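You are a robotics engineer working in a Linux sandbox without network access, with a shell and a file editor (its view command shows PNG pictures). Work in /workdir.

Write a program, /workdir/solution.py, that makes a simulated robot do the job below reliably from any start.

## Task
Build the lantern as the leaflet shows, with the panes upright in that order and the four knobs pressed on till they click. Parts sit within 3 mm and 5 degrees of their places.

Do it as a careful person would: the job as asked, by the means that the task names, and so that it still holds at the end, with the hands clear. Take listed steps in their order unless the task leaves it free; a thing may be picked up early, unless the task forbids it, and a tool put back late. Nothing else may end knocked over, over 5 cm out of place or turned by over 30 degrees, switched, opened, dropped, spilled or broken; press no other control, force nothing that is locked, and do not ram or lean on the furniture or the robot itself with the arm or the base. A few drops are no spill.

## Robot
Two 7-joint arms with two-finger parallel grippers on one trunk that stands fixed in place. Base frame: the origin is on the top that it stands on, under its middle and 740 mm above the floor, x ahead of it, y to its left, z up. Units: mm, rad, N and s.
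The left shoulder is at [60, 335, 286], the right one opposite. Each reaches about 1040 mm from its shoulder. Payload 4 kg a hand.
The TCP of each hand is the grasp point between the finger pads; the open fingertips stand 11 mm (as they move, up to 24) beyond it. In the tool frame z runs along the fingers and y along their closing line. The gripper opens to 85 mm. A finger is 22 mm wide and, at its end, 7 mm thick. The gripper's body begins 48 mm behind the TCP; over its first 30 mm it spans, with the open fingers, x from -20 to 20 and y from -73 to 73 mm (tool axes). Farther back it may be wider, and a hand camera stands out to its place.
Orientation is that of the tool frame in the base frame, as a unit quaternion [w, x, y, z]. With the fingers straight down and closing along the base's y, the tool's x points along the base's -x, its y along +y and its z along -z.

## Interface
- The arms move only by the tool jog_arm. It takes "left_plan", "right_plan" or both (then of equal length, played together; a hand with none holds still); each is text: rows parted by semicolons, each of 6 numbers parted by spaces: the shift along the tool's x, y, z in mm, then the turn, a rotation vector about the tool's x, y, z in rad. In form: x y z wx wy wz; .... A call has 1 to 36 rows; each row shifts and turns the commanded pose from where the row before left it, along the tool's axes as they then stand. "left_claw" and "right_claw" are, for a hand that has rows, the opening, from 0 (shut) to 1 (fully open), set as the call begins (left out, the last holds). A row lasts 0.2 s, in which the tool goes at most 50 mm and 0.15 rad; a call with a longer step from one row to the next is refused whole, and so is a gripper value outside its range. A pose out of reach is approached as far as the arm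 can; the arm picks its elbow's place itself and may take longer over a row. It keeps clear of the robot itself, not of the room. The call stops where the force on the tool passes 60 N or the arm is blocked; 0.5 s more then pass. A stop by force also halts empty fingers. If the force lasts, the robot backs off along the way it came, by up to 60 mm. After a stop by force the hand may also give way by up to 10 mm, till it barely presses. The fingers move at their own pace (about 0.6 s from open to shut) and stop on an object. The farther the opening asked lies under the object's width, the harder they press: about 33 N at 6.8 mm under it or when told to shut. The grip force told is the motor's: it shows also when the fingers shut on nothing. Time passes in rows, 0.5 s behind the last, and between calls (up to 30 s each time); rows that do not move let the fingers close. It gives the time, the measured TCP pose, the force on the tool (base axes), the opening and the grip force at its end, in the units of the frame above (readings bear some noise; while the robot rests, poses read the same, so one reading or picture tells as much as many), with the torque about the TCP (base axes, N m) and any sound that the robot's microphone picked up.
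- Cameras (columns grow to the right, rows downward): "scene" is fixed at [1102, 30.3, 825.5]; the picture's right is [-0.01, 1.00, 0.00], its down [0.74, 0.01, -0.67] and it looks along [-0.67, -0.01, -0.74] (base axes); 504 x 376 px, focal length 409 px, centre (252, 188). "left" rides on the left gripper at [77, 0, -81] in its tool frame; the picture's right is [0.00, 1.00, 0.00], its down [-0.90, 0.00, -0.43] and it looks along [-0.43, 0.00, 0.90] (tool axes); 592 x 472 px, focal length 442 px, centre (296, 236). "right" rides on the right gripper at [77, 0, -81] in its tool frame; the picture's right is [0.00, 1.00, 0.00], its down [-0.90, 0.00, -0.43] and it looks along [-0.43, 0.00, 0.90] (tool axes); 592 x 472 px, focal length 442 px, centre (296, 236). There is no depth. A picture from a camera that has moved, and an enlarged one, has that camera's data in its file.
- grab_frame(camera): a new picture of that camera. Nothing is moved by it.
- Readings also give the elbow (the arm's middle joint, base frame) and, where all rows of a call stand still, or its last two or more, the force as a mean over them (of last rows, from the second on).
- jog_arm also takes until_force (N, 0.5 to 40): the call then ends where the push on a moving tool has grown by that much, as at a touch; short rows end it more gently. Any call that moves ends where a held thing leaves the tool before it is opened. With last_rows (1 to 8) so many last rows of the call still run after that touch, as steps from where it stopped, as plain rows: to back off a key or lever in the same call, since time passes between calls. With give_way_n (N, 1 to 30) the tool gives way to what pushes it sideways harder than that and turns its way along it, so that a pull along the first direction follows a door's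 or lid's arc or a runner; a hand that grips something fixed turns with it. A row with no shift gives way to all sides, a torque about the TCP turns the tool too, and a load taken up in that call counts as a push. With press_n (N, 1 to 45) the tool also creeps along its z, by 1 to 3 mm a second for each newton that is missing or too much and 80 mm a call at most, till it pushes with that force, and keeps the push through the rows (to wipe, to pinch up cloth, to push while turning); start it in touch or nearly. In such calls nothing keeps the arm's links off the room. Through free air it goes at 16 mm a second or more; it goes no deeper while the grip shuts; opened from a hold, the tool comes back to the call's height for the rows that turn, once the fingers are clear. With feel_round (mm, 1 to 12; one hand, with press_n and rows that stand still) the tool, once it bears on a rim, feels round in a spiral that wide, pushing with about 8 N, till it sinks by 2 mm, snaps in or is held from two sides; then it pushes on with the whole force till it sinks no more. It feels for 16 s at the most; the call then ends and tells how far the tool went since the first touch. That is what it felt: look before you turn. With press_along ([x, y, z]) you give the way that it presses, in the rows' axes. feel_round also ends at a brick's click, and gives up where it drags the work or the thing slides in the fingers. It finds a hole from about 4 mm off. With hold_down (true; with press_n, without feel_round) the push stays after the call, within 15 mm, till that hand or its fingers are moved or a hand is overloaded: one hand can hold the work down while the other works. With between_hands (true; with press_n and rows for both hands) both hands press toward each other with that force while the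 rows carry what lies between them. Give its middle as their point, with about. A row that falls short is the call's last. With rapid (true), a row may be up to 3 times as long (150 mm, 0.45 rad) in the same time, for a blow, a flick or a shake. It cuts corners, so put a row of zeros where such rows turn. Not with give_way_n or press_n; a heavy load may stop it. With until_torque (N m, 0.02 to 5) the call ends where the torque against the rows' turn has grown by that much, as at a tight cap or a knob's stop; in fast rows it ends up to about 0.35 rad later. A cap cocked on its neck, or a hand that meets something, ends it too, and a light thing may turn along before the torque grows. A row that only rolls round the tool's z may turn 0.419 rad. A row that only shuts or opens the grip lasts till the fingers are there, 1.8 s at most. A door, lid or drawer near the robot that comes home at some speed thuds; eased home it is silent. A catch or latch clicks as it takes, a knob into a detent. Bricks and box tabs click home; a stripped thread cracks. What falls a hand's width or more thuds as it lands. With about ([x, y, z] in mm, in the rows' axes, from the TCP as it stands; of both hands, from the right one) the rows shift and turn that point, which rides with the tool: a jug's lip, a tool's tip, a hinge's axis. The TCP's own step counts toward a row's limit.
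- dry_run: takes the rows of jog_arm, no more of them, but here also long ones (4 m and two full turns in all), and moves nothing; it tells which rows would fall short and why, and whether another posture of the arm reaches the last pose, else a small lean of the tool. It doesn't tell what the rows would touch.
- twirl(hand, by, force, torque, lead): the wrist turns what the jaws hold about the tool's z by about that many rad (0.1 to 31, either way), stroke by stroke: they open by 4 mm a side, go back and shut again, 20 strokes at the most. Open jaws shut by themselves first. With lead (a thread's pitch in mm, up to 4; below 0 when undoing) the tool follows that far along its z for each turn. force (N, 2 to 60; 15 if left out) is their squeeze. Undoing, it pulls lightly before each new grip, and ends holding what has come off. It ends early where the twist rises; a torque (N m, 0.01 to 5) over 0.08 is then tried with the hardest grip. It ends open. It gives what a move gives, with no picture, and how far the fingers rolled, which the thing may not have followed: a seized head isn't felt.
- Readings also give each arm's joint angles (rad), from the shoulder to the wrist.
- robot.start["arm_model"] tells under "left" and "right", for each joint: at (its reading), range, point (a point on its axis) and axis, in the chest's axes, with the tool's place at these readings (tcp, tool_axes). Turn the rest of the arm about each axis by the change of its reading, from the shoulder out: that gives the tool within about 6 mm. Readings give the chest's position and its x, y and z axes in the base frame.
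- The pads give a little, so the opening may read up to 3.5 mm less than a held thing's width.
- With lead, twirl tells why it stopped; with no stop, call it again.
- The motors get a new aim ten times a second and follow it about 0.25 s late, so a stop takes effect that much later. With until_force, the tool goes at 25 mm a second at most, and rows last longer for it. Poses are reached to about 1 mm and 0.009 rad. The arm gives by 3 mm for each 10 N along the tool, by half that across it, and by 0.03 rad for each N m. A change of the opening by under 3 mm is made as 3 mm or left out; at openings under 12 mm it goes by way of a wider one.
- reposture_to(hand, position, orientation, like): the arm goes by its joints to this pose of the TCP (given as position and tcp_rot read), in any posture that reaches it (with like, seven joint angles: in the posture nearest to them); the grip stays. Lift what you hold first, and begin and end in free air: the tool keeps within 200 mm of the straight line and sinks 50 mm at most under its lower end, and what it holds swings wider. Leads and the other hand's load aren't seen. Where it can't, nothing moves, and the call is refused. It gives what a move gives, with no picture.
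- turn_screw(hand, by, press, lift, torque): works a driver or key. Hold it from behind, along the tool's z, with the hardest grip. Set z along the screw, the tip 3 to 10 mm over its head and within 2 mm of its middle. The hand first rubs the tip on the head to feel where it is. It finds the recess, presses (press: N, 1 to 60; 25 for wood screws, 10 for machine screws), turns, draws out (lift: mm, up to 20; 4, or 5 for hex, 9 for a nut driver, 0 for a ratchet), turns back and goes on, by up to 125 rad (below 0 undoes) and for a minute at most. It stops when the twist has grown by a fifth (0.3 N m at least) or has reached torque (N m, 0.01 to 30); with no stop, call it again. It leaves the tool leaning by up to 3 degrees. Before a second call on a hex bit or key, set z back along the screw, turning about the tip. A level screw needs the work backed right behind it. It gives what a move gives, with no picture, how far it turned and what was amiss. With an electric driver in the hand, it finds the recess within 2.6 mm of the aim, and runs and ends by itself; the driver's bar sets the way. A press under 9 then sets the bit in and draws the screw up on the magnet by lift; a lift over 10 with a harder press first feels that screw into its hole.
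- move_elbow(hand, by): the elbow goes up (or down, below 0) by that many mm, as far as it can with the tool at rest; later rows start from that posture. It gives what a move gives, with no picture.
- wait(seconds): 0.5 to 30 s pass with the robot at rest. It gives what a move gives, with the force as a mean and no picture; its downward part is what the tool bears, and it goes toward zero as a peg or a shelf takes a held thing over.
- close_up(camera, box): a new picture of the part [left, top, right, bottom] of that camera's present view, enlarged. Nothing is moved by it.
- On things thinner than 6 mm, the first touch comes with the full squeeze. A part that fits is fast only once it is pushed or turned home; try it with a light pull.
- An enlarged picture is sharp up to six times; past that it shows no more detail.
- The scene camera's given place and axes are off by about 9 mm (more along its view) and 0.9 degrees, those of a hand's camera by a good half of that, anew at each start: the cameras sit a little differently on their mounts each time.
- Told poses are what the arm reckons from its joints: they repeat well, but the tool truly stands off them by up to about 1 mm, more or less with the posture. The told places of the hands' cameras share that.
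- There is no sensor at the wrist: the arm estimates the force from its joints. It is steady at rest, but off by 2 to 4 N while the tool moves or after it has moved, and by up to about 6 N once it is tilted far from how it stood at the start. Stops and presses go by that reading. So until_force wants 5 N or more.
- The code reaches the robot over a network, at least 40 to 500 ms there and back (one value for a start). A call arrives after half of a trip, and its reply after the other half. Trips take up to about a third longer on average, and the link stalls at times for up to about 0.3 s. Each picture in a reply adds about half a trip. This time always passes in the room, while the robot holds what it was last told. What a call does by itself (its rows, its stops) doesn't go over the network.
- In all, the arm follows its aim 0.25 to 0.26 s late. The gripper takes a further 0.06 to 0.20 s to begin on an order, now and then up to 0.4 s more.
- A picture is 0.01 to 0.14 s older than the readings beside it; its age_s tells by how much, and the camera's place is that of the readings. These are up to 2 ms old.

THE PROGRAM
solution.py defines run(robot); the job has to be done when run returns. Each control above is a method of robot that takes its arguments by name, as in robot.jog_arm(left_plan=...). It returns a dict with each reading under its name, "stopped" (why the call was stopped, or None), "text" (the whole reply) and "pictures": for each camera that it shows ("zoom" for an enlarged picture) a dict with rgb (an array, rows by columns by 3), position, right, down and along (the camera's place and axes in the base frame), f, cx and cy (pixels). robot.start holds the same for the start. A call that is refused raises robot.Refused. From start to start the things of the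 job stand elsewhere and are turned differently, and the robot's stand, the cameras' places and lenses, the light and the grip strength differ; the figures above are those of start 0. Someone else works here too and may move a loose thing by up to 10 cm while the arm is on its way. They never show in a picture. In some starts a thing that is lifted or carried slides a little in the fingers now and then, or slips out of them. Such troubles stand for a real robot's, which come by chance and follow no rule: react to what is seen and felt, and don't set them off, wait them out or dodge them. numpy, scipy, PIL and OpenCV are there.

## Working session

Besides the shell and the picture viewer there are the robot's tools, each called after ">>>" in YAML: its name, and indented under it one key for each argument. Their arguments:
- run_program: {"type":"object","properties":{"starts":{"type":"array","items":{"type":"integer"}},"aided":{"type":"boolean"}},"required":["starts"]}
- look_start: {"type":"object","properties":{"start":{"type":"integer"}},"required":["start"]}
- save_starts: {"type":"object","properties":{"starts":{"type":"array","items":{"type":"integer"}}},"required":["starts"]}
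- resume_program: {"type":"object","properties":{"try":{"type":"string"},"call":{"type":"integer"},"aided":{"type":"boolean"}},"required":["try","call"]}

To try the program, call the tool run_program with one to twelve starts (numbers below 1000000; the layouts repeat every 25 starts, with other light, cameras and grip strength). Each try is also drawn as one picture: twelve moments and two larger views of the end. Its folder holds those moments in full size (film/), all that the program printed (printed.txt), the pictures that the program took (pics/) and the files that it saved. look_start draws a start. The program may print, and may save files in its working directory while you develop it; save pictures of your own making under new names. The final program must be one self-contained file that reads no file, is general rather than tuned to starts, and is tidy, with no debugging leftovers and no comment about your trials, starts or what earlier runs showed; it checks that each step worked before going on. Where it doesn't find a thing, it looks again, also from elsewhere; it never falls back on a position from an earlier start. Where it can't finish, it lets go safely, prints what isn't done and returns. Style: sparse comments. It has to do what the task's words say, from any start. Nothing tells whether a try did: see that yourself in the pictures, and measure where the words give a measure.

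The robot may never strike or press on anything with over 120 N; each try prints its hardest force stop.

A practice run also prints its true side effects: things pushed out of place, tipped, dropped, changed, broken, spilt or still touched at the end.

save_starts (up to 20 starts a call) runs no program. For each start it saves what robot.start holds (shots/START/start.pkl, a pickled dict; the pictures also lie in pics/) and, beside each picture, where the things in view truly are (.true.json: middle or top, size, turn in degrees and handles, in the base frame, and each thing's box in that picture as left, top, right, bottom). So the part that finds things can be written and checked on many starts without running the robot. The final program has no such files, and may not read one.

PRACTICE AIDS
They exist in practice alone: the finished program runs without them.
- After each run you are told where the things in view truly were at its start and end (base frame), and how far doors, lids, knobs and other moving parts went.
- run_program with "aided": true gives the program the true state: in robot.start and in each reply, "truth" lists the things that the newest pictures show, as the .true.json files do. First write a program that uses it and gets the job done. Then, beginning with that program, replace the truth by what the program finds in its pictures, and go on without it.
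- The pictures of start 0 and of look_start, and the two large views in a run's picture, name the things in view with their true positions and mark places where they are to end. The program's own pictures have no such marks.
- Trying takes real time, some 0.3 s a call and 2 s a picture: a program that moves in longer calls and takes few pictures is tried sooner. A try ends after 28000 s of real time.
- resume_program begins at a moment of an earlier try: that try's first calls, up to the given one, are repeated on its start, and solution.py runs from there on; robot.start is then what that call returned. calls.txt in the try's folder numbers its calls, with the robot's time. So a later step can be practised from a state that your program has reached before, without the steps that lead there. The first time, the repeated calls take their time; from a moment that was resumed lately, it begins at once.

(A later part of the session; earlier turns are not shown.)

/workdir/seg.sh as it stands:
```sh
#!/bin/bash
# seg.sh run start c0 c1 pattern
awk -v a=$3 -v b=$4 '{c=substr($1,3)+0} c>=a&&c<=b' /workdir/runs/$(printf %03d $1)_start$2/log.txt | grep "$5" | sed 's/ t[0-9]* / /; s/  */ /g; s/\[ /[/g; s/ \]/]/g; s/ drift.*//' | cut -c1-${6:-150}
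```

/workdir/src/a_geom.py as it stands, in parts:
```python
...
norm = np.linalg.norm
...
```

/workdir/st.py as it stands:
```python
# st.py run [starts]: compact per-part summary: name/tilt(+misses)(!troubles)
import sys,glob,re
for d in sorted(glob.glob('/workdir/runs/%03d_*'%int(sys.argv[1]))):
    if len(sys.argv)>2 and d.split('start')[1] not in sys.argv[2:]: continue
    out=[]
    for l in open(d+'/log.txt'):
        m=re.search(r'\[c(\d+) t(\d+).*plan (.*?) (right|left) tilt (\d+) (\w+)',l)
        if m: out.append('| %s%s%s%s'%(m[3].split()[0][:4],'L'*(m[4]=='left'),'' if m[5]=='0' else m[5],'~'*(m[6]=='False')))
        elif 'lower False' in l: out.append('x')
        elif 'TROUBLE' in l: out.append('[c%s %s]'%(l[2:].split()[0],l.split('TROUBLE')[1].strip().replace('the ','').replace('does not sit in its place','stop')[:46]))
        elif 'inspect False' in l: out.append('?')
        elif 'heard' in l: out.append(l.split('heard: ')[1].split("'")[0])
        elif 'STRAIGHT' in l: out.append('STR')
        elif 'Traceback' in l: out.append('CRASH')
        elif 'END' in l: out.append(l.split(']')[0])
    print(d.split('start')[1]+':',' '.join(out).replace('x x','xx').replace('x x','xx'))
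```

>>> run_program:
  starts: [100,102,103,106,109,110,111,112,113,114,115,116]

```text
start 100: the program ran to its end; ended at 916 s after 572 calls; force stops 0; side effects: none; picture: runs/022_start100/film.png
truly, at the start (base frame, mm): lantern base middle [420.0, 23.0, 10.0], turned 78.0 degrees; battery tealight middle [311.0, -202.0, 34.0], turned 131.0 degrees; lantern post middle [146.0, -186.0, 69.0], turned 45.0 degrees; lantern post middle [183.0, -149.0, 69.0], turned 45.0 degrees; lantern post middle [220.0, -112.0, 69.0], turned 45.0 degrees; lantern post middle [257.0, -76.0, 69.0], turned 45.0 degrees; blossom pane middle [537.0, 165.0, 59.0], turned 37.0 degrees; sun pane middle [607.0, 72.0, 59.0], turned 37.0 degrees; leaf pane middle [502.0, 211.0, 59.0], turned 37.0 degrees; snowflake pane middle [572.0, 119.0, 59.0], turned 37.0 degrees; lantern frame middle [730.0, 216.0, 14.0], turned 124.0 degrees; lantern knob middle [321.0, -307.0, 11.0], turned -20.0 degrees; lantern knob middle [237.0, -189.0, 27.0], turned -164.0 degrees; lantern knob middle [280.0, -349.0, 9.0], turned 47.0 degrees; lantern leaflet middle [248.0, 177.0, 133.0], turned 45.0 degrees; lantern post board middle [255.0, -184.0, 8.0], turned 45.0 degrees
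truly, at the end (base frame, mm): lantern base middle [419.0, 23.0, 10.0], turned 77.0 degrees; lantern post middle [387.0, 74.0, 73.0], turned -103.0 degrees; lantern post middle [469.0, 55.0, 73.0], turned 167.0 degrees; lantern post middle [369.0, -8.0, 73.0], turned -12.0 degrees; lantern post middle [451.0, -27.0, 73.0], turned 77.0 degrees; blossom pane middle [378.0, 33.0, 70.0], turned 78.0 degrees; sun pane middle [410.0, -17.0, 70.0], turned -13.0 degrees; leaf pane middle [460.0, 15.0, 70.0], turned 78.0 degrees; snowflake pane middle [428.0, 64.0, 70.0], turned -13.0 degrees; lantern frame middle [419.0, 24.0, 125.0], turned 77.0 degrees; lantern knob middle [369.0, -8.0, 141.0], turned 73.0 degrees; lantern knob middle [451.0, -27.0, 141.0], turned -168.0 degrees; lantern knob middle [469.0, 55.0, 141.0], turned 103.0 degrees; lantern knob middle [387.0, 74.0, 141.0], turned 105.0 degrees
The lantern is built.

start 102: the program ran to its end; ended at 1237 s after 622 calls; force stops 0; side effects: none; picture: runs/022_start102/film.png
truly, at the start (base frame, mm): lantern base middle [485.0, -158.0, 10.0], turned 27.0 degrees; battery tealight middle [343.0, -237.0, 34.0], turned -92.0 degrees; lantern post middle [172.0, -135.0, 69.0], turned 0.0 degrees; lantern post middle [224.0, -135.0, 69.0], turned 0.0 degrees; lantern post middle [276.0, -135.0, 69.0], turned 0.0 degrees; lantern post middle [328.0, -135.0, 69.0], turned 0.0 degrees; blossom pane middle [666.0, -180.0, 59.0], turned 3.0 degrees; sun pane middle [672.0, -296.0, 59.0], turned 3.0 degrees; leaf pane middle [664.0, -122.0, 59.0], turned 3.0 degrees; snowflake pane middle [669.0, -238.0, 59.0], turned 3.0 degrees; lantern frame middle [854.0, -296.0, 13.0], turned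 74.0 degrees; lantern knob middle [136.0, -340.0, 9.0], turned 130.0 degrees; lantern knob middle [173.0, -52.0, 11.0], turned -107.0 degrees; lantern knob middle [180.0, -199.0, 27.0], turned -159.0 degrees; lantern knob middle [224.0, -358.0, 11.0], turned 165.0 degrees; lantern leaflet middle [533.0, 41.0, 133.0], turned 0.0 degrees
truly, at the end (base frame, mm): lantern base middle [485.0, -158.0, 10.0], turned 28.0 degrees; lantern post middle [503.0, -101.0, 73.0], turned -152.0 degrees; lantern post middle [542.0, -175.0, 73.0], turned 117.0 degrees; lantern post middle [428.0, -140.0, 73.0], turned -62.0 degrees; lantern post middle [467.0, -214.0, 73.0], turned 28.0 degrees; blossom pane middle [466.0, -120.0, 70.0], turned 28.0 degrees; sun pane middle [448.0, -177.0, 70.0], turned -62.0 degrees; leaf pane middle [504.0, -195.0, 70.0], turned 28.0 degrees; snowflake pane middle [522.0, -138.0, 70.0], turned -62.0 degrees; lantern frame middle [486.0, -158.0, 125.0], turned 118.0 degrees; lantern knob middle [542.0, -175.0, 141.0], turned -140.0 degrees; lantern knob middle [428.0, -140.0, 141.0], turned -136.0 degrees; lantern knob middle [467.0, -214.0, 141.0], turned 167.0 degrees; lantern knob middle [503.0, -101.0, 141.0], turned -163.0 degrees
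The lantern is built.

start 103: the program ran to its end; ended at 862 s after 541 calls; force stops 0; side effects: none; picture: runs/022_start103/film.png
truly, at the start (base frame, mm): lantern base middle [391.0, 67.0, 10.0], turned 25.0 degrees; battery tealight middle [313.0, -43.0, 34.0], turned -25.0 degrees; lantern post middle [146.0, -115.0, 69.0], turned 45.0 degrees; lantern post middle [183.0, -79.0, 69.0], turned 45.0 degrees; lantern post middle [220.0, -42.0, 69.0], turned 45.0 degrees; lantern post middle [257.0, -5.0, 69.0], turned 45.0 degrees; blossom pane middle [562.0, 213.0, 59.0], turned 54.0 degrees; sun pane middle [656.0, 144.0, 59.0], turned 54.0 degrees; leaf pane middle [516.0, 247.0, 59.0], turned 54.0 degrees; snowflake pane middle [609.0, 179.0, 59.0], turned 54.0 degrees; lantern frame middle [741.0, 243.0, 14.0], turned 35.0 degrees; lantern knob middle [221.0, -210.0, 27.0], turned -47.0 degrees; lantern knob middle [253.0, -102.0, 27.0], turned 28.0 degrees; lantern knob middle [105.0, -215.0, 9.0], turned -60.0 degrees; lantern knob middle [346.0, -190.0, 27.0], turned -56.0 degrees; lantern leaflet middle [299.0, 303.0, 133.0], turned 48.0 degrees
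truly, at the end (base frame, mm): lantern base middle [391.0, 66.0, 10.0], turned 25.0 degrees; lantern post middle [412.0, 122.0, 73.0], turned -155.0 degrees; lantern post middle [335.0, 87.0, 73.0], turned -65.0 degrees; lantern post middle [447.0, 46.0, 73.0], turned 115.0 degrees; lantern post middle [371.0, 11.0, 73.0], turned 25.0 degrees; blossom pane middle [409.0, 28.0, 70.0], turned 25.0 degrees; sun pane middle [430.0, 84.0, 70.0], turned 115.0 degrees; leaf pane middle [373.0, 105.0, 70.0], turned 25.0 degrees; snowflake pane middle [353.0, 49.0, 70.0], turned 115.0 degrees; lantern frame middle [392.0, 67.0, 125.0], turned -65.0 degrees; lantern knob middle [412.0, 122.0, 141.0], turned -5.0 degrees; lantern knob middle [371.0, 11.0, 141.0], turned 27.0 degrees; lantern knob middle [335.0, 87.0, 141.0], turned 59.0 degrees; lantern knob middle [447.0, 46.0, 141.0], turned -39.0 degrees; lantern leaflet middle [299.0, 303.0, 133.0], turned 48.0 degrees
The lantern is built.

start 106: the program ran to its end; ended at 1168 s after 711 calls; force stops 0; side effects: none; picture: runs/022_start106/film.png
truly, at the start (base frame, mm): lantern base middle [439.0, 55.0, 10.0], turned 22.0 degrees; battery tealight middle [362.0, -160.0, 34.0], turned -72.0 degrees; lantern post middle [146.0, -115.0, 69.0], turned 45.0 degrees; lantern post middle [183.0, -79.0, 69.0], turned 45.0 degrees; lantern post middle [220.0, -42.0, 69.0], turned 45.0 degrees; lantern post middle [257.0, -5.0, 69.0], turned 45.0 degrees; blossom pane middle [569.0, 221.0, 59.0], turned 42.0 degrees; sun pane middle [646.0, 135.0, 59.0], turned 42.0 degrees; leaf pane middle [530.0, 264.0, 59.0], turned 42.0 degrees; snowflake pane middle [607.0, 178.0, 59.0], turned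 42.0 degrees; lantern frame middle [758.0, 343.0, 11.0], turned -45.0 degrees; lantern knob middle [326.0, -285.0, 9.0], turned 47.0 degrees; lantern knob middle [196.0, -155.0, 27.0], turned 134.0 degrees; lantern knob middle [216.0, -93.0, 27.0], turned 137.0 degrees; lantern leaflet middle [229.0, 217.0, 133.0], turned 45.0 degrees; lantern post board middle [255.0, -113.0, 8.0], turned 45.0 degrees
truly, at the end (base frame, mm): lantern base middle [439.0, 55.0, 10.0], turned 21.0 degrees; lantern post middle [462.0, 110.0, 73.0], turned -158.0 degrees; lantern post middle [384.0, 79.0, 73.0], turned -68.0 degrees; lantern post middle [493.0, 32.0, 73.0], turned 112.0 degrees; lantern post middle [415.0, 1.0, 73.0], turned 22.0 degrees; blossom pane middle [454.0, 16.0, 70.0], turned 22.0 degrees; sun pane middle [478.0, 71.0, 70.0], turned 112.0 degrees; leaf pane middle [423.0, 95.0, 70.0], turned 22.0 degrees; snowflake pane middle [399.0, 40.0, 70.0], turned 112.0 degrees; lantern frame middle [439.0, 55.0, 125.0], turned -158.0 degrees; lantern knob middle [462.0, 110.0, 141.0], turned -175.0 degrees; lantern knob middle [494.0, 31.0, 141.0], turned 130.0 degrees; lantern knob middle [415.0, 1.0, 141.0], turned 34.0 degrees; lantern knob middle [384.0, 79.0, 141.0], turned 128.0 degrees
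The lantern is built.

start 109: the program ran to its end; ended at 1015 s after 583 calls; force stops 0; side effects: none; picture: runs/022_start109/film.png
truly, at the start (base frame, mm): lantern base middle [478.0, -180.0, 10.0], turned -20.0 degrees; battery tealight middle [429.0, -263.0, 13.0], turned -45.0 degrees; lantern post middle [172.0, -135.0, 69.0], turned 0.0 degrees; lantern post middle [224.0, -135.0, 69.0], turned 0.0 degrees; lantern post middle [276.0, -135.0, 69.0], turned 0.0 degrees; lantern post middle [328.0, -135.0, 69.0], turned 0.0 degrees; blossom pane middle [691.0, -177.0, 59.0], turned -16.0 degrees; sun pane middle [658.0, -288.0, 59.0], turned -16.0 degrees; leaf pane middle [707.0, -121.0, 59.0], turned -16.0 degrees; snowflake pane middle [675.0, -233.0, 59.0], turned -16.0 degrees; lantern frame middle [848.0, -269.0, 14.0], turned -95.0 degrees; lantern knob middle [126.0, -148.0, 11.0], turned 55.0 degrees; lantern knob middle [198.0, -263.0, 27.0], turned 68.0 degrees; lantern knob middle [214.0, -201.0, 27.0], turned 43.0 degrees; lantern knob middle [265.0, -199.0, 27.0], turned -103.0 degrees; lantern leaflet middle [477.0, 54.0, 133.0], turned 1.0 degrees
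truly, at the end (base frame, mm): lantern base middle [478.0, -181.0, 10.0], turned -20.0 degrees; lantern post middle [532.0, -155.0, 73.0], turned 161.0 degrees; lantern post middle [452.0, -127.0, 73.0], turned -110.0 degrees; lantern post middle [504.0, -235.0, 73.0], turned 70.0 degrees; lantern post middle [425.0, -206.0, 73.0], turned -19.0 degrees; blossom pane middle [464.0, -220.0, 70.0], turned -19.0 degrees; sun pane middle [518.0, -195.0, 70.0], turned 71.0 degrees; leaf pane middle [492.0, -141.0, 70.0], turned -19.0 degrees; snowflake pane middle [438.0, -167.0, 70.0], turned 71.0 degrees; lantern frame middle [478.0, -181.0, 125.0], turned -110.0 degrees; lantern knob middle [425.0, -206.0, 141.0], turned 59.0 degrees; lantern knob middle [452.0, -127.0, 141.0], turned 75.0 degrees; lantern knob middle [504.0, -235.0, 141.0], turned 17.0 degrees; lantern knob middle [532.0, -155.0, 141.0], turned -117.0 degrees
The lantern is built.

start 110: the program ran to its end; ended at 921 s after 533 calls; force stops 0; side effects: none; picture: runs/022_start110/film.png
truly, at the start (base frame, mm): lantern base middle [514.0, -168.0, 10.0], turned 24.0 degrees; battery tealight middle [358.0, -348.0, 24.0], turned -175.0 degrees; lantern post middle [222.0, -135.0, 69.0], turned 0.0 degrees; lantern post middle [274.0, -135.0, 69.0], turned 0.0 degrees; lantern post middle [326.0, -135.0, 69.0], turned 0.0 degrees; lantern post middle [378.0, -135.0, 69.0], turned 0.0 degrees; blossom pane middle [724.0, -183.0, 59.0], turned 8.0 degrees; sun pane middle [739.0, -298.0, 59.0], turned 8.0 degrees; leaf pane middle [716.0, -125.0, 59.0], turned 8.0 degrees; snowflake pane middle [731.0, -240.0, 59.0], turned 8.0 degrees; lantern frame middle [902.0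, -171.0, 14.0], turned -9.0 degrees; lantern knob middle [197.0, -306.0, 27.0], turned 36.0 degrees; lantern knob middle [266.0, -349.0, 11.0], turned 6.0 degrees; lantern knob middle [241.0, -218.0, 27.0], turned 110.0 degrees; lantern leaflet middle [550.0, 50.0, 133.0], turned 0.0 degrees; lantern post board middle [300.0, -210.0, 8.0], turned 0.0 degrees
truly, at the end (base frame, mm): lantern base middle [513.0, -168.0, 10.0], turned 24.0 degrees; lantern post middle [534.0, -112.0, 73.0], turned -156.0 degrees; lantern post middle [568.0, -188.0, 73.0], turned 114.0 degrees; lantern post middle [457.0, -146.0, 73.0], turned -66.0 degrees; lantern post middle [492.0, -223.0, 73.0], turned 24.0 degrees; blossom pane middle [495.0, -129.0, 70.0], turned 24.0 degrees; sun pane middle [474.0, -185.0, 70.0], turned -66.0 degrees; leaf pane middle [530.0, -206.0, 70.0], turned 24.0 degrees; snowflake pane middle [551.0, -150.0, 70.0], turned -66.0 degrees; lantern frame middle [513.0, -168.0, 125.0], turned -66.0 degrees; lantern knob middle [568.0, -188.0, 141.0], turned 105.0 degrees; lantern knob middle [492.0, -223.0, 141.0], turned -44.0 degrees; lantern knob middle [534.0, -112.0, 141.0], turned -173.0 degrees; lantern knob middle [457.0, -146.0, 141.0], turned 107.0 degrees
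The lantern is built.

start 111: the program ran to its end; ended at 927 s after 553 calls; force stops 0; side effects: none; picture: runs/022_start111/film.png
truly, at the start (base frame, mm): lantern base middle [513.0, -196.0, 10.0], turned 2.0 degrees; battery tealight middle [322.0, -243.0, 34.0], turned -82.0 degrees; lantern post middle [172.0, -135.0, 69.0], turned 0.0 degrees; lantern post middle [224.0, -135.0, 69.0], turned 0.0 degrees; lantern post middle [276.0, -135.0, 69.0], turned 0.0 degrees; blossom pane middle [692.0, -180.0, 59.0], turned -3.0 degrees; sun pane middle [686.0, -296.0, 59.0], turned -3.0 degrees; leaf pane middle [695.0, -122.0, 59.0], turned -3.0 degrees; snowflake pane middle [689.0, -238.0, 59.0], turned -3.0 degrees; lantern frame middle [837.0, -309.0, 14.0], turned 50.0 degrees; lantern knob middle [149.0, -66.0, 11.0], turned -19.0 degrees; lantern knob middle [151.0, -198.0, 27.0], turned -74.0 degrees; lantern knob middle [259.0, -350.0, 11.0], turned 104.0 degrees; lantern knob middle [146.0, -297.0, 27.0], turned -115.0 degrees; lantern leaflet middle [518.0, 53.0, 133.0], turned 4.0 degrees; lantern pane board middle [765.0, -212.0, 13.0], turned -3.0 degrees
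truly, at the end (base frame, mm): lantern base middle [512.0, -196.0, 10.0], turned 2.0 degrees; battery tealight middle [511.0, -196.0, 33.0], turned -86.0 degrees; lantern post middle [553.0, -152.0, 73.0], turned -178.0 degrees; lantern post middle [555.0, -236.0, 73.0], turned 91.0 degrees; lantern post middle [471.0, -239.0, 73.0], turned 2.0 degrees; blossom pane middle [514.0, -238.0, 70.0], turned 2.0 degrees; sun pane middle [554.0, -194.0, 70.0], turned -88.0 degrees; leaf pane middle [511.0, -154.0, 70.0], turned 1.0 degrees; snowflake pane middle [470.0, -197.0, 70.0], turned 91.0 degrees; lantern frame middle [512.0, -195.0, 125.0], turned 91.0 degrees; lantern knob middle [471.0, -239.0, 141.0], turned -84.0 degrees; lantern knob middle [469.0, -155.0, 141.0], turned -106.0 degrees; lantern knob middle [555.0, -236.0, 141.0], turned 151.0 degrees; lantern knob middle [553.0, -152.0, 141.0], turned -39.0 degrees
The lantern is built.

start 112: the program ran to its end; ended at 978 s after 518 calls; force stops 0; side effects: none; picture: runs/022_start112/film.png
truly, at the start (base frame, mm): lantern base middle [462.0, -153.0, 10.0], turned -14.0 degrees; battery tealight middle [376.0, -268.0, 25.0], turned -165.0 degrees; lantern post middle [172.0, -135.0, 69.0], turned 0.0 degrees; lantern post middle [224.0, -135.0, 69.0], turned 0.0 degrees; lantern post middle [276.0, -135.0, 69.0], turned 0.0 degrees; lantern post middle [328.0, -135.0, 69.0], turned 0.0 degrees; blossom pane middle [700.0, -188.0, 59.0], turned 3.0 degrees; sun pane middle [707.0, -303.0, 59.0], turned 3.0 degrees; leaf pane middle [696.0, -130.0, 59.0], turned 3.0 degrees; snowflake pane middle [703.0, -246.0, 59.0], turned 3.0 degrees; lantern frame middle [849.0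, -150.0, 14.0], turned -38.0 degrees; lantern knob middle [274.0, -276.0, 27.0], turned -75.0 degrees; lantern knob middle [217.0, -209.0, 27.0], turned 137.0 degrees; lantern knob middle [130.0, -293.0, 11.0], turned -169.0 degrees; lantern knob middle [178.0, -47.0, 11.0], turned -109.0 degrees; lantern leaflet middle [445.0, 41.0, 133.0], turned -3.0 degrees
truly, at the end (base frame, mm): lantern base middle [461.0, -153.0, 10.0], turned -14.0 degrees; lantern post middle [512.0, -123.0, 73.0], turned 166.0 degrees; lantern post middle [430.0, -102.0, 73.0], turned -104.0 degrees; lantern post middle [492.0, -204.0, 73.0], turned 76.0 degrees; lantern post middle [410.0, -184.0, 73.0], turned -14.0 degrees; blossom pane middle [451.0, -194.0, 70.0], turned -14.0 degrees; sun pane middle [502.0, -164.0, 70.0], turned 76.0 degrees; leaf pane middle [471.0, -112.0, 70.0], turned -14.0 degrees; snowflake pane middle [420.0, -143.0, 70.0], turned 76.0 degrees; lantern frame middle [461.0, -153.0, 125.0], turned -104.0 degrees; lantern knob middle [512.0, -123.0, 141.0], turned -54.0 degrees; lantern knob middle [410.0, -184.0, 141.0], turned 124.0 degrees; lantern knob middle [430.0, -102.0, 141.0], turned 161.0 degrees; lantern knob middle [492.0, -204.0, 141.0], turned -164.0 degrees
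The lantern is built.

start 113: the program ran to its end; ended at 945 s after 552 calls; force stops 0; side effects: none; picture: runs/022_start113/film.png
truly, at the start (base frame, mm): lantern base middle [391.0, 61.0, 10.0], turned 17.0 degrees; battery tealight middle [293.0, -106.0, 34.0], turned 26.0 degrees; lantern post middle [146.0, -115.0, 69.0], turned 45.0 degrees; lantern post middle [183.0, -79.0, 69.0], turned 45.0 degrees; lantern post middle [220.0, -42.0, 69.0], turned 45.0 degrees; lantern post middle [257.0, -5.0, 69.0], turned 45.0 degrees; blossom pane middle [556.0, 203.0, 59.0], turned 34.0 degrees; sun pane middle [621.0, 107.0, 59.0], turned 34.0 degrees; leaf pane middle [524.0, 251.0, 59.0], turned 34.0 degrees; snowflake pane middle [589.0, 155.0, 59.0], turned 34.0 degrees; lantern frame middle [713.0, 312.0, 14.0], turned 6.0 degrees; lantern knob middle [288.0, -233.0, 27.0], turned 27.0 degrees; lantern knob middle [179.0, -272.0, 9.0], turned 159.0 degrees; lantern knob middle [372.0, -201.0, 11.0], turned -175.0 degrees; lantern knob middle [339.0, -221.0, 11.0], turned -43.0 degrees; lantern leaflet middle [224.0, 211.0, 133.0], turned 47.0 degrees
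truly, at the end (base frame, mm): lantern base middle [391.0, 61.0, 10.0], turned 17.0 degrees; lantern post middle [419.0, 114.0, 73.0], turned -163.0 degrees; lantern post middle [339.0, 89.0, 73.0], turned -73.0 degrees; lantern post middle [444.0, 33.0, 73.0], turned 107.0 degrees; lantern post middle [364.0, 9.0, 73.0], turned 17.0 degrees; blossom pane middle [404.0, 21.0, 70.0], turned 17.0 degrees; sun pane middle [432.0, 74.0, 70.0], turned 107.0 degrees; leaf pane middle [379.0, 101.0, 70.0], turned 17.0 degrees; snowflake pane middle [352.0, 49.0, 70.0], turned 107.0 degrees; lantern frame middle [392.0, 61.0, 125.0], turned -73.0 degrees; lantern knob middle [444.0, 33.0, 141.0], turned 57.0 degrees; lantern knob middle [419.0, 114.0, 141.0], turned -111.0 degrees; lantern knob middle [364.0, 8.0, 141.0], turned -110.0 degrees; lantern knob middle [339.0, 89.0, 141.0], turned 85.0 degrees
The lantern is built.

start 114: the program ran to its end; ended at 1142 s after 575 calls; force stops 0; side effects: none; picture: runs/022_start114/film.png
truly, at the start (base frame, mm): lantern base middle [476.0, 80.0, 10.0], turned 75.0 degrees; battery tealight middle [324.0, -93.0, 34.0], turned 22.0 degrees; lantern post middle [146.0, -115.0, 69.0], turned 45.0 degrees; lantern post middle [183.0, -79.0, 69.0], turned 45.0 degrees; lantern post middle [220.0, -42.0, 69.0], turned 45.0 degrees; lantern post middle [257.0, -5.0, 69.0], turned 45.0 degrees; blossom pane middle [569.0, 210.0, 59.0], turned 53.0 degrees; sun pane middle [662.0, 141.0, 59.0], turned 53.0 degrees; leaf pane middle [523.0, 245.0, 59.0], turned 53.0 degrees; snowflake pane middle [616.0, 175.0, 59.0], turned 53.0 degrees; lantern frame middle [768.0, 255.0, 14.0], turned -31.0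 degrees; lantern knob middle [220.0, -169.0, 27.0], turned -91.0 degrees; lantern knob middle [267.0, -302.0, 11.0], turned -110.0 degrees; lantern knob middle [169.0, -149.0, 27.0], turned -143.0 degrees; lantern leaflet middle [242.0, 239.0, 133.0], turned 44.0 degrees; lantern post board middle [255.0, -113.0, 8.0], turned 45.0 degrees
truly, at the end (base frame, mm): lantern base middle [474.0, 79.0, 10.0], turned 74.0 degrees; lantern post middle [445.0, 131.0, 73.0], turned -106.0 degrees; lantern post middle [526.0, 108.0, 73.0], turned 164.0 degrees; lantern post middle [423.0, 50.0, 73.0], turned -16.0 degrees; lantern post middle [503.0, 27.0, 73.0], turned 74.0 degrees; blossom pane middle [434.0, 91.0, 70.0], turned 74.0 degrees; sun pane middle [463.0, 38.0, 70.0], turned -16.0 degrees; leaf pane middle [515.0, 67.0, 70.0], turned 74.0 degrees; snowflake pane middle [486.0, 120.0, 70.0], turned -16.0 degrees; lantern frame middle [474.0, 79.0, 125.0], turned -106.0 degrees; lantern knob middle [503.0, 27.0, 141.0], turned -77.0 degrees; lantern knob middle [526.0, 108.0, 141.0], turned 169.0 degrees; lantern knob middle [423.0, 50.0, 141.0], turned -55.0 degrees; lantern knob middle [445.0, 131.0, 141.0], turned 161.0 degrees
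The lantern is built.

start 115: the program ran to its end; ended at 1424 s after 540 calls; force stops 0; side effects: none; picture: runs/022_start115/film.png
truly, at the start (base frame, mm): lantern base middle [415.0, 83.0, 10.0], turned 52.0 degrees; battery tealight middle [282.0, -57.0, 34.0], turned -70.0 degrees; lantern post middle [146.0, -115.0, 69.0], turned 45.0 degrees; lantern post middle [183.0, -79.0, 69.0], turned 45.0 degrees; lantern post middle [220.0, -42.0, 69.0], turned 45.0 degrees; lantern post middle [257.0, -5.0, 69.0], turned 45.0 degrees; blossom pane middle [532.0, 201.0, 59.0], turned 50.0 degrees; sun pane middle [621.0, 126.0, 59.0], turned 50.0 degrees; leaf pane middle [488.0, 238.0, 59.0], turned 50.0 degrees; snowflake pane middle [577.0, 163.0, 59.0], turned 50.0 degrees; lantern frame middle [632.0, 288.0, 14.0], turned -104.0 degrees; lantern knob middle [367.0, -199.0, 11.0], turned 2.0 degrees; lantern knob middle [311.0, -225.0, 27.0], turned -47.0 degrees; lantern knob middle [204.0, -123.0, 27.0], turned 122.0 degrees; lantern knob middle [102.0, -69.0, 11.0], turned 1.0 degrees; lantern leaflet middle [254.0, 242.0, 133.0], turned 44.0 degrees
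truly, at the end (base frame, mm): lantern base middle [415.0, 83.0, 10.0], turned 51.0 degrees; lantern post middle [408.0, 142.0, 73.0], turned -128.0 degrees; lantern post middle [474.0, 89.0, 73.0], turned 141.0 degrees; lantern post middle [355.0, 76.0, 73.0], turned -39.0 degrees; lantern post middle [421.0, 23.0, 73.0], turned 51.0 degrees; blossom pane middle [382.0, 108.0, 70.0], turned 51.0 degrees; sun pane middle [388.0, 49.0, 70.0], turned -39.0 degrees; leaf pane middle [448.0, 56.0, 70.0], turned 51.0 degrees; snowflake pane middle [441.0, 116.0, 70.0], turned -38.0 degrees; lantern frame middle [415.0, 82.0, 125.0], turned -129.0 degrees; lantern knob middle [367.0, -199.0, 11.0], turned 2.0 degrees; lantern knob middle [311.0, -225.0, 27.0], turned -47.0 degrees; lantern knob middle [204.0, -123.0, 27.0], turned 122.0 degrees; lantern knob middle [102.0, -69.0, 11.0], turned 1.0 degrees
Not done: the knob lies where no hand can take it. Still to be mounted: knob, knob, knob, knob.

start 116: the program ran to its end; ended at 917 s after 575 calls; force stops 0; side effects: none; picture: runs/022_start116/film.png
truly, at the start (base frame, mm): lantern base middle [527.0, -220.0, 10.0], turned -36.0 degrees; battery tealight middle [346.0, -265.0, 34.0], turned -157.0 degrees; lantern post middle [172.0, -135.0, 69.0], turned 0.0 degrees; lantern post middle [224.0, -135.0, 69.0], turned 0.0 degrees; lantern post middle [276.0, -135.0, 69.0], turned 0.0 degrees; lantern post middle [328.0, -135.0, 69.0], turned 0.0 degrees; blossom pane middle [692.0, -189.0, 59.0], turned -4.0 degrees; sun pane middle [684.0, -305.0, 59.0], turned -4.0 degrees; leaf pane middle [697.0, -131.0, 59.0], turned -4.0 degrees; snowflake pane middle [688.0, -247.0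, 59.0], turned -4.0 degrees; lantern frame middle [860.0, -183.0, 14.0], turned -107.0 degrees; lantern knob middle [218.0, -309.0, 27.0], turned 17.0 degrees; lantern knob middle [128.0, -158.0, 9.0], turned 67.0 degrees; lantern knob middle [256.0, -168.0, 27.0], turned -179.0 degrees; lantern knob middle [214.0, -359.0, 11.0], turned -35.0 degrees; lantern leaflet middle [475.0, 33.0, 133.0], turned -1.0 degrees
truly, at the end (base frame, mm): lantern base middle [527.0, -221.0, 10.0], turned -36.0 degrees; lantern post middle [586.0, -212.0, 73.0], turned 144.0 degrees; lantern post middle [519.0, -162.0, 73.0], turned -127.0 degrees; lantern post middle [469.0, -230.0, 73.0], turned -36.0 degrees; lantern post middle [536.0, -280.0, 73.0], turned 54.0 degrees; blossom pane middle [494.0, -196.0, 70.0], turned 54.0 degrees; sun pane middle [503.0, -255.0, 70.0], turned -36.0 degrees; leaf pane middle [561.0, -246.0, 70.0], turned 54.0 degrees; snowflake pane middle [552.0, -187.0, 70.0], turned -36.0 degrees; lantern frame middle [528.0, -221.0, 125.0], turned -37.0 degrees; lantern knob middle [519.0, -162.0, 141.0], turned 31.0 degrees; lantern knob middle [536.0, -280.0, 141.0], turned -70.0 degrees; lantern knob middle [469.0, -230.0, 141.0], turned 159.0 degrees; lantern knob middle [586.0, -212.0, 141.0], turned -49.0 degrees
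The lantern is built.
```

```bash
cd /workdir; cp -r src src_bak5; python3 st.py 22 | sed 's/ | post | post | post//; s/ | blos | sun | leaf | snow//' | cut -c1-420; ./seg.sh 22 115 300 400 'sightings\|inspect\|TROUBLE' 170 | head -8;  grep "sightings \['knob" runs/022_start115/log.txt | head -2 | sed 's/  */ /g'
```

```text
100: | teal | post | post x | post8 [c176 post stop] | post23 STR | blos7 | sun7 | leaf7 | snow7 | framL | knob15 snap | knob38 x snap | knob8 snap | knob23 snap [c572 t916 v189
102: | teal | post8 | fram22 | knob snap | knob23 snap | knob23 snap | knob120 [c488 fingers did not get round knob] STR | knob120 STR [c525 knob stop] | knob82 [c550 knob stop] | knob60 [c575 knob has shifted in fingers] snap [c622 t1237 v191
103: | teal | post7 | blos15 | sun22 | leaf15 | snow15 | framL | knob45 snap | knob snap | knob snap | knob15 snap [c541 t862 v172
106: | teal | post7 | blos15 | sun15 | leaf15 | snow15 | framL7 | knob snap | knob15 snap | knob82 [c483 knob stop] | knobL97 [c513 knob stop] | knob90 [c541 knob stop] | knobL105 [c568 knob stop] | knob90 [c596 knob stop] | knob82 [c622 knob stop] | knobL60 snap | knob15 snap [c711 t1168 v200
109: | teal135 [c71 tealight stop] | teal90 [c97 tealight stop] | teal | post8 | blos | sun | leaf7 | snow | fram22 | knob8 x snap STR | knob23 [c481 knob has shifted in fingers] snap | knob15 snap | knob23 snap [c583 t1015 v183
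110: ? ? | teal7 | post | blos7 | sun7 | leaf7 | snow7 | fram30 [c361 frame has shifted in fingers] | knob snap | knob15 snap | knob23 snap | knob30 snap [c533 t920 v177
111: ? | teal | post x | post | post x | post8 | blos | sun [c266 sun pane has shifted in fingers] | leaf | snow | fram15 | knob8 snap | knob23 snap | knob23 snap ? | knob38 [c527 knob has shifted in fingers] snap [c553 t927 v183
112: | teal7 | post8 | fram22 | knob snap | knob15 xx snap | knob15 snap | knob38 snap [c518 t978 v171
113: | teal | post8 | blos15 | sun7 | leaf15 | snow7 | framL | knob snap | knob snap | knob8 snap | knob38 snap [c552 t945 v182
114: | teal STR | post8 | blos15 | sun22 [c277 sun pane stop] | leaf15 xxx | snow15 | framL | knob15 snap | knob15 snap | knob15 snap | knob15 snap [c575 t1142 v188
115: | teal | post8 STR | blos7 | sun15 | leaf7 | snow7 | framL [c403 knob lies where no hand can take it] [c412 knob lies where no hand can take it] [c421 knob lies where no hand can take it] [c430 knob lies where no hand can take it] [c439 knob lies where no hand can take it] [c448 knob lies where no hand can take it] [c457 knob lies where no hand can take it] [c466 knob lies where no hand can take it] [c475 knob l
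116: | teal | post | post x | post | post8 | blos | sun STR | leaf | snow | fram22 | knob8 snap | knob30 STR [c421 right arm found no free way] | knob112 [c446 knob stop] | knob60 snap | knob23 snap | knob23 x snap [c575 t917 v178
[c315 v94] inspect True snowflake pane c[575.8 163.7 58.3] yaw50.0 lean1.5/-41
[c371 v111] inspect True frame c[632.7 287.9 14.1] yaw75.9 lean0.1/-141
[c371 v111] inspect True frame c[632.7 287.9 14.1] yaw75.9 lean0.1/-141
[c43 t101 v12] sightings ['knob c[ 311.6 -226.9 27.3] yaw-5.1 lean140.0/-95', 'knob c[ 364.6 -199.9 11.3] yaw-40.9 lean140.0/-131', 'knob c[ 99.7 -68.5 11.3] yaw-73.4 lean140.0/-163', 'knob c[ 366.7 -197.6 30.7] yaw69.8 lean0.0/0']
```

```bash
cd /workdir && ./seg.sh 22 100 158 186 'plan\|PUT\|lower\|inspect\|took' 150; echo; ./seg.sh 22 114 262 330 'gauge\|PUT\|lower\|inspect\|took\|watch' 130 | head -32; echo; ./seg.sh 22 110 0 60 'inspect\|sightings' 150 | head; ./seg.sh 22 110 350 375 'gauge\|took\|PUT' 130; echo; ./seg.sh 22 106 455 640 'inspect\|plan\|PUT' 135
```

```text
[c159 v47] took post c[182.8 -148.7 98.1] yaw44.8 lean0.2/26 width 15.9 33.4
[c172 v53] lower True [-0.39 -0.27 2.54] [-0.01 -0.04 0.06]
[c176 v55] PUT False post c[471.1 55.3 74.] yaw168.4 lean0.4/0 [-1.14 0.38 2.13] [0.09 -0.44 0.21]

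[c264 v79] took sun pane c[661.6 140.1 88.8] yaw-127.1 lean1.0/-45 width 2.9 25.8
[c269 v81] watch 2 base c[475.4 79. 9.4] yaw75.2 lean0.0/0 [0.71, 0.66]
[c269 v81] gauge 2 0.75 [2. -0.23 -1.63] [-0.14 0.67 0.25]
[c272 v83] watch 2 base c[475.3 79. 9.6] yaw75.2 lean0.0/0 [0.72, 0.65]
[c272 v83] gauge 2 0.81 [2.16 -0.25 -1.61] [-0.01 1.17 0.26]
[c273 v83] lower True [-0.55 0.24 2.93] [0.08 0.54 -0.16]
[c277 v85] watch 2 base c[474. 78.6 9.4] yaw74.2 lean0.0/0 [0.68, 0.65]
[c277 v85] PUT False sun pane c[464.4 38. 71.3] yaw164.9 lean0.7/-178 [-2.81 -0.69 2.07] [-0.22 0.71 0.9]
[c286 v87] inspect True sun pane c[462.4 38.4 69.2] yaw164.9 lean0.1/161
[c292 v89] inspect True leaf pane c[523.2 244.3 58.5] yaw-126.8 lean1.0/-35
[c300 v90] took leaf pane c[523.5 244.8 88.7] yaw-127.1 lean1.0/-64 width 2.9 26.3
[c305 v92] watch 2 base c[474.4 78.9 9.7] yaw74.2 lean0.0/0 [0.7, 0.65]
[c305 v92] gauge 2 0.9 [0.66 -0.07 -1.17] [-0.04 -0.2 -0.15]
[c308 v94] watch 2 base c[474.4 79.1 9.7] yaw74.2 lean0.0/0 [0.73, 0.67]
[c308 v94] gauge 2 0.9 [0.68 0.01 -1.05] [-0.11 -0.3 -0.3]
[c311 v96] watch 2 base c[474.2 78.8 9.8] yaw74.2 lean0.0/0 [0.73, 0.68]
[c311 v96] gauge 2 0.89 [0.7 0.03 -1.03] [-0.12 -0.25 -0.34]
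[c313 v96] lower False [0.51 1.68 0.36]
[c315 v98] watch 2 base c[474.4 79. 9.9] yaw74.3 lean0.0/0 [0.72, 0.67]
[c315 v98] gauge 2 0.9 [0.76 0.02 -1.1] [-0.09 -0.31 -0.31]
[c317 v98] lower False [-0.08 -0.17 0.37]
[c319 v100] watch 2 base c[474.3 78.7 9.9] yaw74.2 lean0.0/0 [0.74, 0.67]
[c319 v100] gauge 2 0.88 [0.77 0.01 -1.24] [-0.07 -0.32 -0.29]
[c321 v100] lower False [-0.21 0.07 0.39]
[c323 v102] watch 2 base c[474.3 78.7 10.] yaw74.2 lean0.0/0 [0.73, 0.67]
[c323 v102] gauge 2 0.88 [0.78 0.01 -1.22] [-0.1 -0.38 -0.29]
[c324 v102] lower True [-0.91 0.01 0.57] [0.04 -0.22 -0.02]
[c328 v104] watch 2 base c[474.3 78.7 9.5] yaw74.3 lean0.0/0 [0.67, 0.66]
[c328 v104] PUT True leaf pane c[514.3 66.5 70.2] yaw-106.3 lean0.8/122 [0.89 0.94 0.94] [0.62 -0.55 -0.27]

[c7 v0] sightings ['base c[480.2 -170.6 9.7] yaw117.4 lean0.0/0', 'base c[880.7 -169.1 9.7] yaw81.6 lean0.0/0']
[c10 v1] inspect True base c[521.8 -168.5 9.7] yaw-155.8 lean0.0/0
[c10 v1] sightings ['leaflet c[509.1 37.4 132.4] yaw5.0 lean62.0/-85', 'leaflet c[448.7 32.7 132.4] yaw-11.2 lean62.0/-101', 'leaflet c[391. -47.4 132
[c13 v2] sightings ['leaflet c[509.3 39.1 132.4] yaw4.0 lean62.0/-86', 'leaflet c[548.9 30.6 132.4] yaw-0.2 lean62.0/-90', 'leaflet c[529.5 35.5 132.4
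[c31 v8] sightings ['leaflet c[548.5 25.3 132.4] yaw-0.2 lean62.0/-90', 'leaflet c[490.5 22.5 132.4] yaw-12.7 lean62.0/-103', 'leaflet c[417.9 -33.3 1
[c31 v8] sightings ['pane rack c[803.5 -201.4 54.] yaw7.9 lean0.0/0', 'pane rack c[678.9 -208. 54.] yaw177.9 lean0.0/0']
[c37 v10] inspect True pane rack c[801. -200.1 52.8] yaw7.5 lean0.0/0
[c37 v10] sightings ['frame c[899.7 -170.4 14.] yaw81.2 lean0.0/0']
[c37 v10] sightings ['post rack c[849. -200.9 66.4] yaw-176.3 lean0.0/0', 'post rack c[839.9 -185.5 66.4] yaw172.8 lean0.0/0']
[c43 v12] inspect False post rack c[849. -200.9 66.4] yaw-176.3 lean0.0/0
[c356 v113] took frame c[901.1 -170.9 43.] yaw170.9 lean0.4/48 width 24.0 42.2
[c361 v115] gauge 2 0.71 [-0. -0. 0.] [0. 0. 0.]
[c366 v117] gauge 2 0.87 [-0.17 -0.03 0.63] [0.28 -0.03 0.16]
[c369 v119] gauge 2 0.86 [-0.18 -0.07 0.72] [0.26 -0.07 0.13]
[c374 v121] PUT True frame c[511.6 -166.3 125.1] yaw114.2 lean0.2/-35 [0.27 -0.67 -0.25] [0.1 -0.18 -0.47]

[c467 v145] inspect True knob c[326.6 -285.5 9.1] yaw39.1 lean83.8/134
[c467 v145] plan knob right tilt 82 True [-17.85 0. 15.35] 33.4 [281.4 0.23 27.3 -0.05 0.04 -1.03] cost 11 [] cpu 99
[c483 v147] PUT False knob c[420. 180.5 11.8] yaw-122.8 lean86.1/-120 [-52.26 -71.18 -119.08] [0.57 86.1 -0.95]
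[c495 v150] inspect True knob c[418.6 179.2 9.2] yaw-120.8 lean81.0/-119
[c495 v150] plan knob left tilt 97 True [18.17 0. 13.13] 33.4 [409.9 -0.18 27.55 -0.27 0.1 -1.9] cost 15 [] cpu 106
[c513 v152] PUT False knob c[419.9 180.8 12.1] yaw60.2 lean85.0/-120 [52.49 71.32 -118.9] [-1.09 -84.98 -1.15]
[c525 v155] inspect True knob c[422.1 181.6 9.4] yaw60.2 lean81.9/-120
[c525 v155] plan knob right tilt 90 True [-18. 0. 13.] 33.4 [670.79 0.96 27.52 -0.01 0.14 0.09] cost 16 [] cpu 112
[c541 v157] PUT False knob c[420.1 180.2 10.6] yaw-90.7 lean84.8/-90 [-82.06 -40.7 -120.44] [0.85 84.81 -1.04]
[c550 v160] inspect True knob c[419.9 179.1 9.1] yaw-0.1 lean81.6/-90
[c550 v160] plan knob left tilt 105 True [19.97 0. 10.24] 33.4 [370.51 -0.07 28.82 -0.41 0. -1.5] cost 18 [] cpu 123
[c568 v162] PUT False knob c[420.1 179.7 12.1] yaw116.7 lean85.2/-61 [92.57 -0.37 -118.94] [-1.26 -85.18 -1.73]
[c580 v165] inspect True knob c[420.7 180.6 8.9] yaw23.5 lean84.2/-62
[c580 v165] plan knob right tilt 90 True [-18. 0. 13.] 33.4 [631.89 1.01 27.03 -0.1 0.03 1.06] cost 15 [] cpu 128
[c596 v167] PUT False knob c[560. 60.2 10.4] yaw-118.5 lean85.0/-120 [-67.94 44.74 -120.68] [1.14 84.97 -1.02]
[c605 v170] inspect True knob c[559.3 59.4 8.6] yaw-119.0 lean82.1/-120
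[c605 v170] plan knob right tilt 82 True [17.85 0. 15.35] 33.4 [633.22 0.66 26.95 -0. 0.01 -2.75] cost 14 [] cpu 133
[c622 v172] PUT False knob c[421.2 180.8 11.3] yaw-1.7 lean85.4/-180 [-29.16 71.76 -119.68] [-0.77 -85.4 -1.07]
[c635 v175] inspect True knob c[422.9 180.6 9.4] yaw-1.1 lean82.8/180
[c635 v175] plan knob left tilt 60 True [-17.32 0. 23.] 33.4 [276.63 -0.57 28.07 0.22 -0.33 0.57] cost 11 [] cpu 140
```

```bash
cd /workdir && ./seg.sh 22 100 160 225 'plan\|PUT\|lower\|inspect\|took\|watch\|gauge' 150; grep -h "PUT True" runs/022_*/log.txt | sed 's/.*PUT True //' | python3 -c "
import sys,re,collections,numpy as np
D=collections.defaultdict(list)
for l in sys.stdin:
    g=re.findall(r'\[(.*?)\]',l); D[l.split(' c[')[0].split()[-1]].append(np.array((g[1]+' '+g[2]).split(),float))
for k,v in D.items(): v=np.array(v); print(k,len(v),'xy max',np.linalg.norm(v[:,:2],axis=1).max().round(2),'z',v[:,2].min(),v[:,2].mean().round(2),v[:,2].max())"; grep -h "lower True" runs/022_*/log.txt | sed 's/.*lower True *\[//; s/\].*//' | awk '{print $3}' | sort -n | tail -22 | tr '\n' ' '
```

```text
[c164 v49] watch 2 base c[420.8 23.6 9.4] yaw-12.5 lean0.0/0 [0.7, 0.66]
[c164 v49] gauge 2 0.78 [-0.57 -0.06 -0.28] [-0.08 0.57 0.54]
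[c168 v51] watch 2 base c[421. 22.5 9.5] yaw-12.2 lean0.0/0 [0.7, 0.58]
[c168 v51] gauge 2 0.69 [-2.12 0.11 -1.78] [0.08 0.53 0.42]
[c171 v53] watch 2 base c[421.1 22.6 9.4] yaw-12.0 lean0.0/0 [0.7, 0.56]
[c171 v53] gauge 2 0.71 [-2.12 0.13 -1.86] [0.04 0.49 0.36]
[c172 v53] lower True [-0.39 -0.27 2.54] [-0.01 -0.04 0.06]
[c176 v55] watch 2 base c[419.9 23.4 9.2] yaw-11.9 lean0.0/0 [0.71, 0.62]
[c176 v55] PUT False post c[471.1 55.3 74.] yaw168.4 lean0.4/0 [-1.14 0.38 2.13] [0.09 -0.44 0.21]
[c188 v58] inspect True post c[469.6 55.3 72.3] yaw168.5 lean0.1/-47
[c197 v61] inspect True post c[146.6 -185.9 67.9] yaw43.9 lean0.1/-4
[c197 v61] plan post right tilt 23 True [2.3 -0. 89.54] 30 [287.03 0.92 105.07 0.06 0.39 -0.15] cost 2 [] cpu 59
[c205 v62] took post c[146.6 -185.3 98.8] yaw44.1 lean0.0/-25 width 15.9 34.1
[c210 v64] watch 2 base c[420.1 23.2 9.1] yaw-12.1 lean0.0/0 [0.86, 0.66]
[c210 v64] gauge 2 0.8 [0.93 0.17 -2.06] [0.13 -0.54 0.34]
[c214 v66] watch 2 base c[420. 23.8 9.4] yaw-12.2 lean0.0/0 [0.68, 0.64]
[c214 v66] gauge 2 0.86 [0.65 0.02 -1.09] [-0.25 -0.58 0.09]
[c215 v66] lower True [0.04 -0.15 0.32] [-0.33 0.55 0.19]
[c219 v68] watch 2 base c[420.1 23.6 9.] yaw-12.2 lean0.0/0 [0.71, 0.63]
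[c219 v68] PUT True post c[387.8 73.3 71.9] yaw-101.5 lean0.3/-45 [0.04 -0.25 0.21] [-0.27 0.17 0.64]
tealight 12 xy max 1.02 z -0.2 0.44 1.04
post 47 xy max 1.27 z -0.48 0.3 1.11
pane 47 xy max 1.64 z -0.86 -0.01 1.76
frame 12 xy max 0.72 z -0.95 -0.47 0.0
knob 44 xy max 1.36 z 0.74 1.61 2.77
2.01 2.05 2.09 2.12 2.15 2.15 2.23 2.25 2.32 2.32 2.41 2.42 2.43 2.54 2.56 2.63 2.68 2.73 2.83 2.91 2.93 3.19 
```

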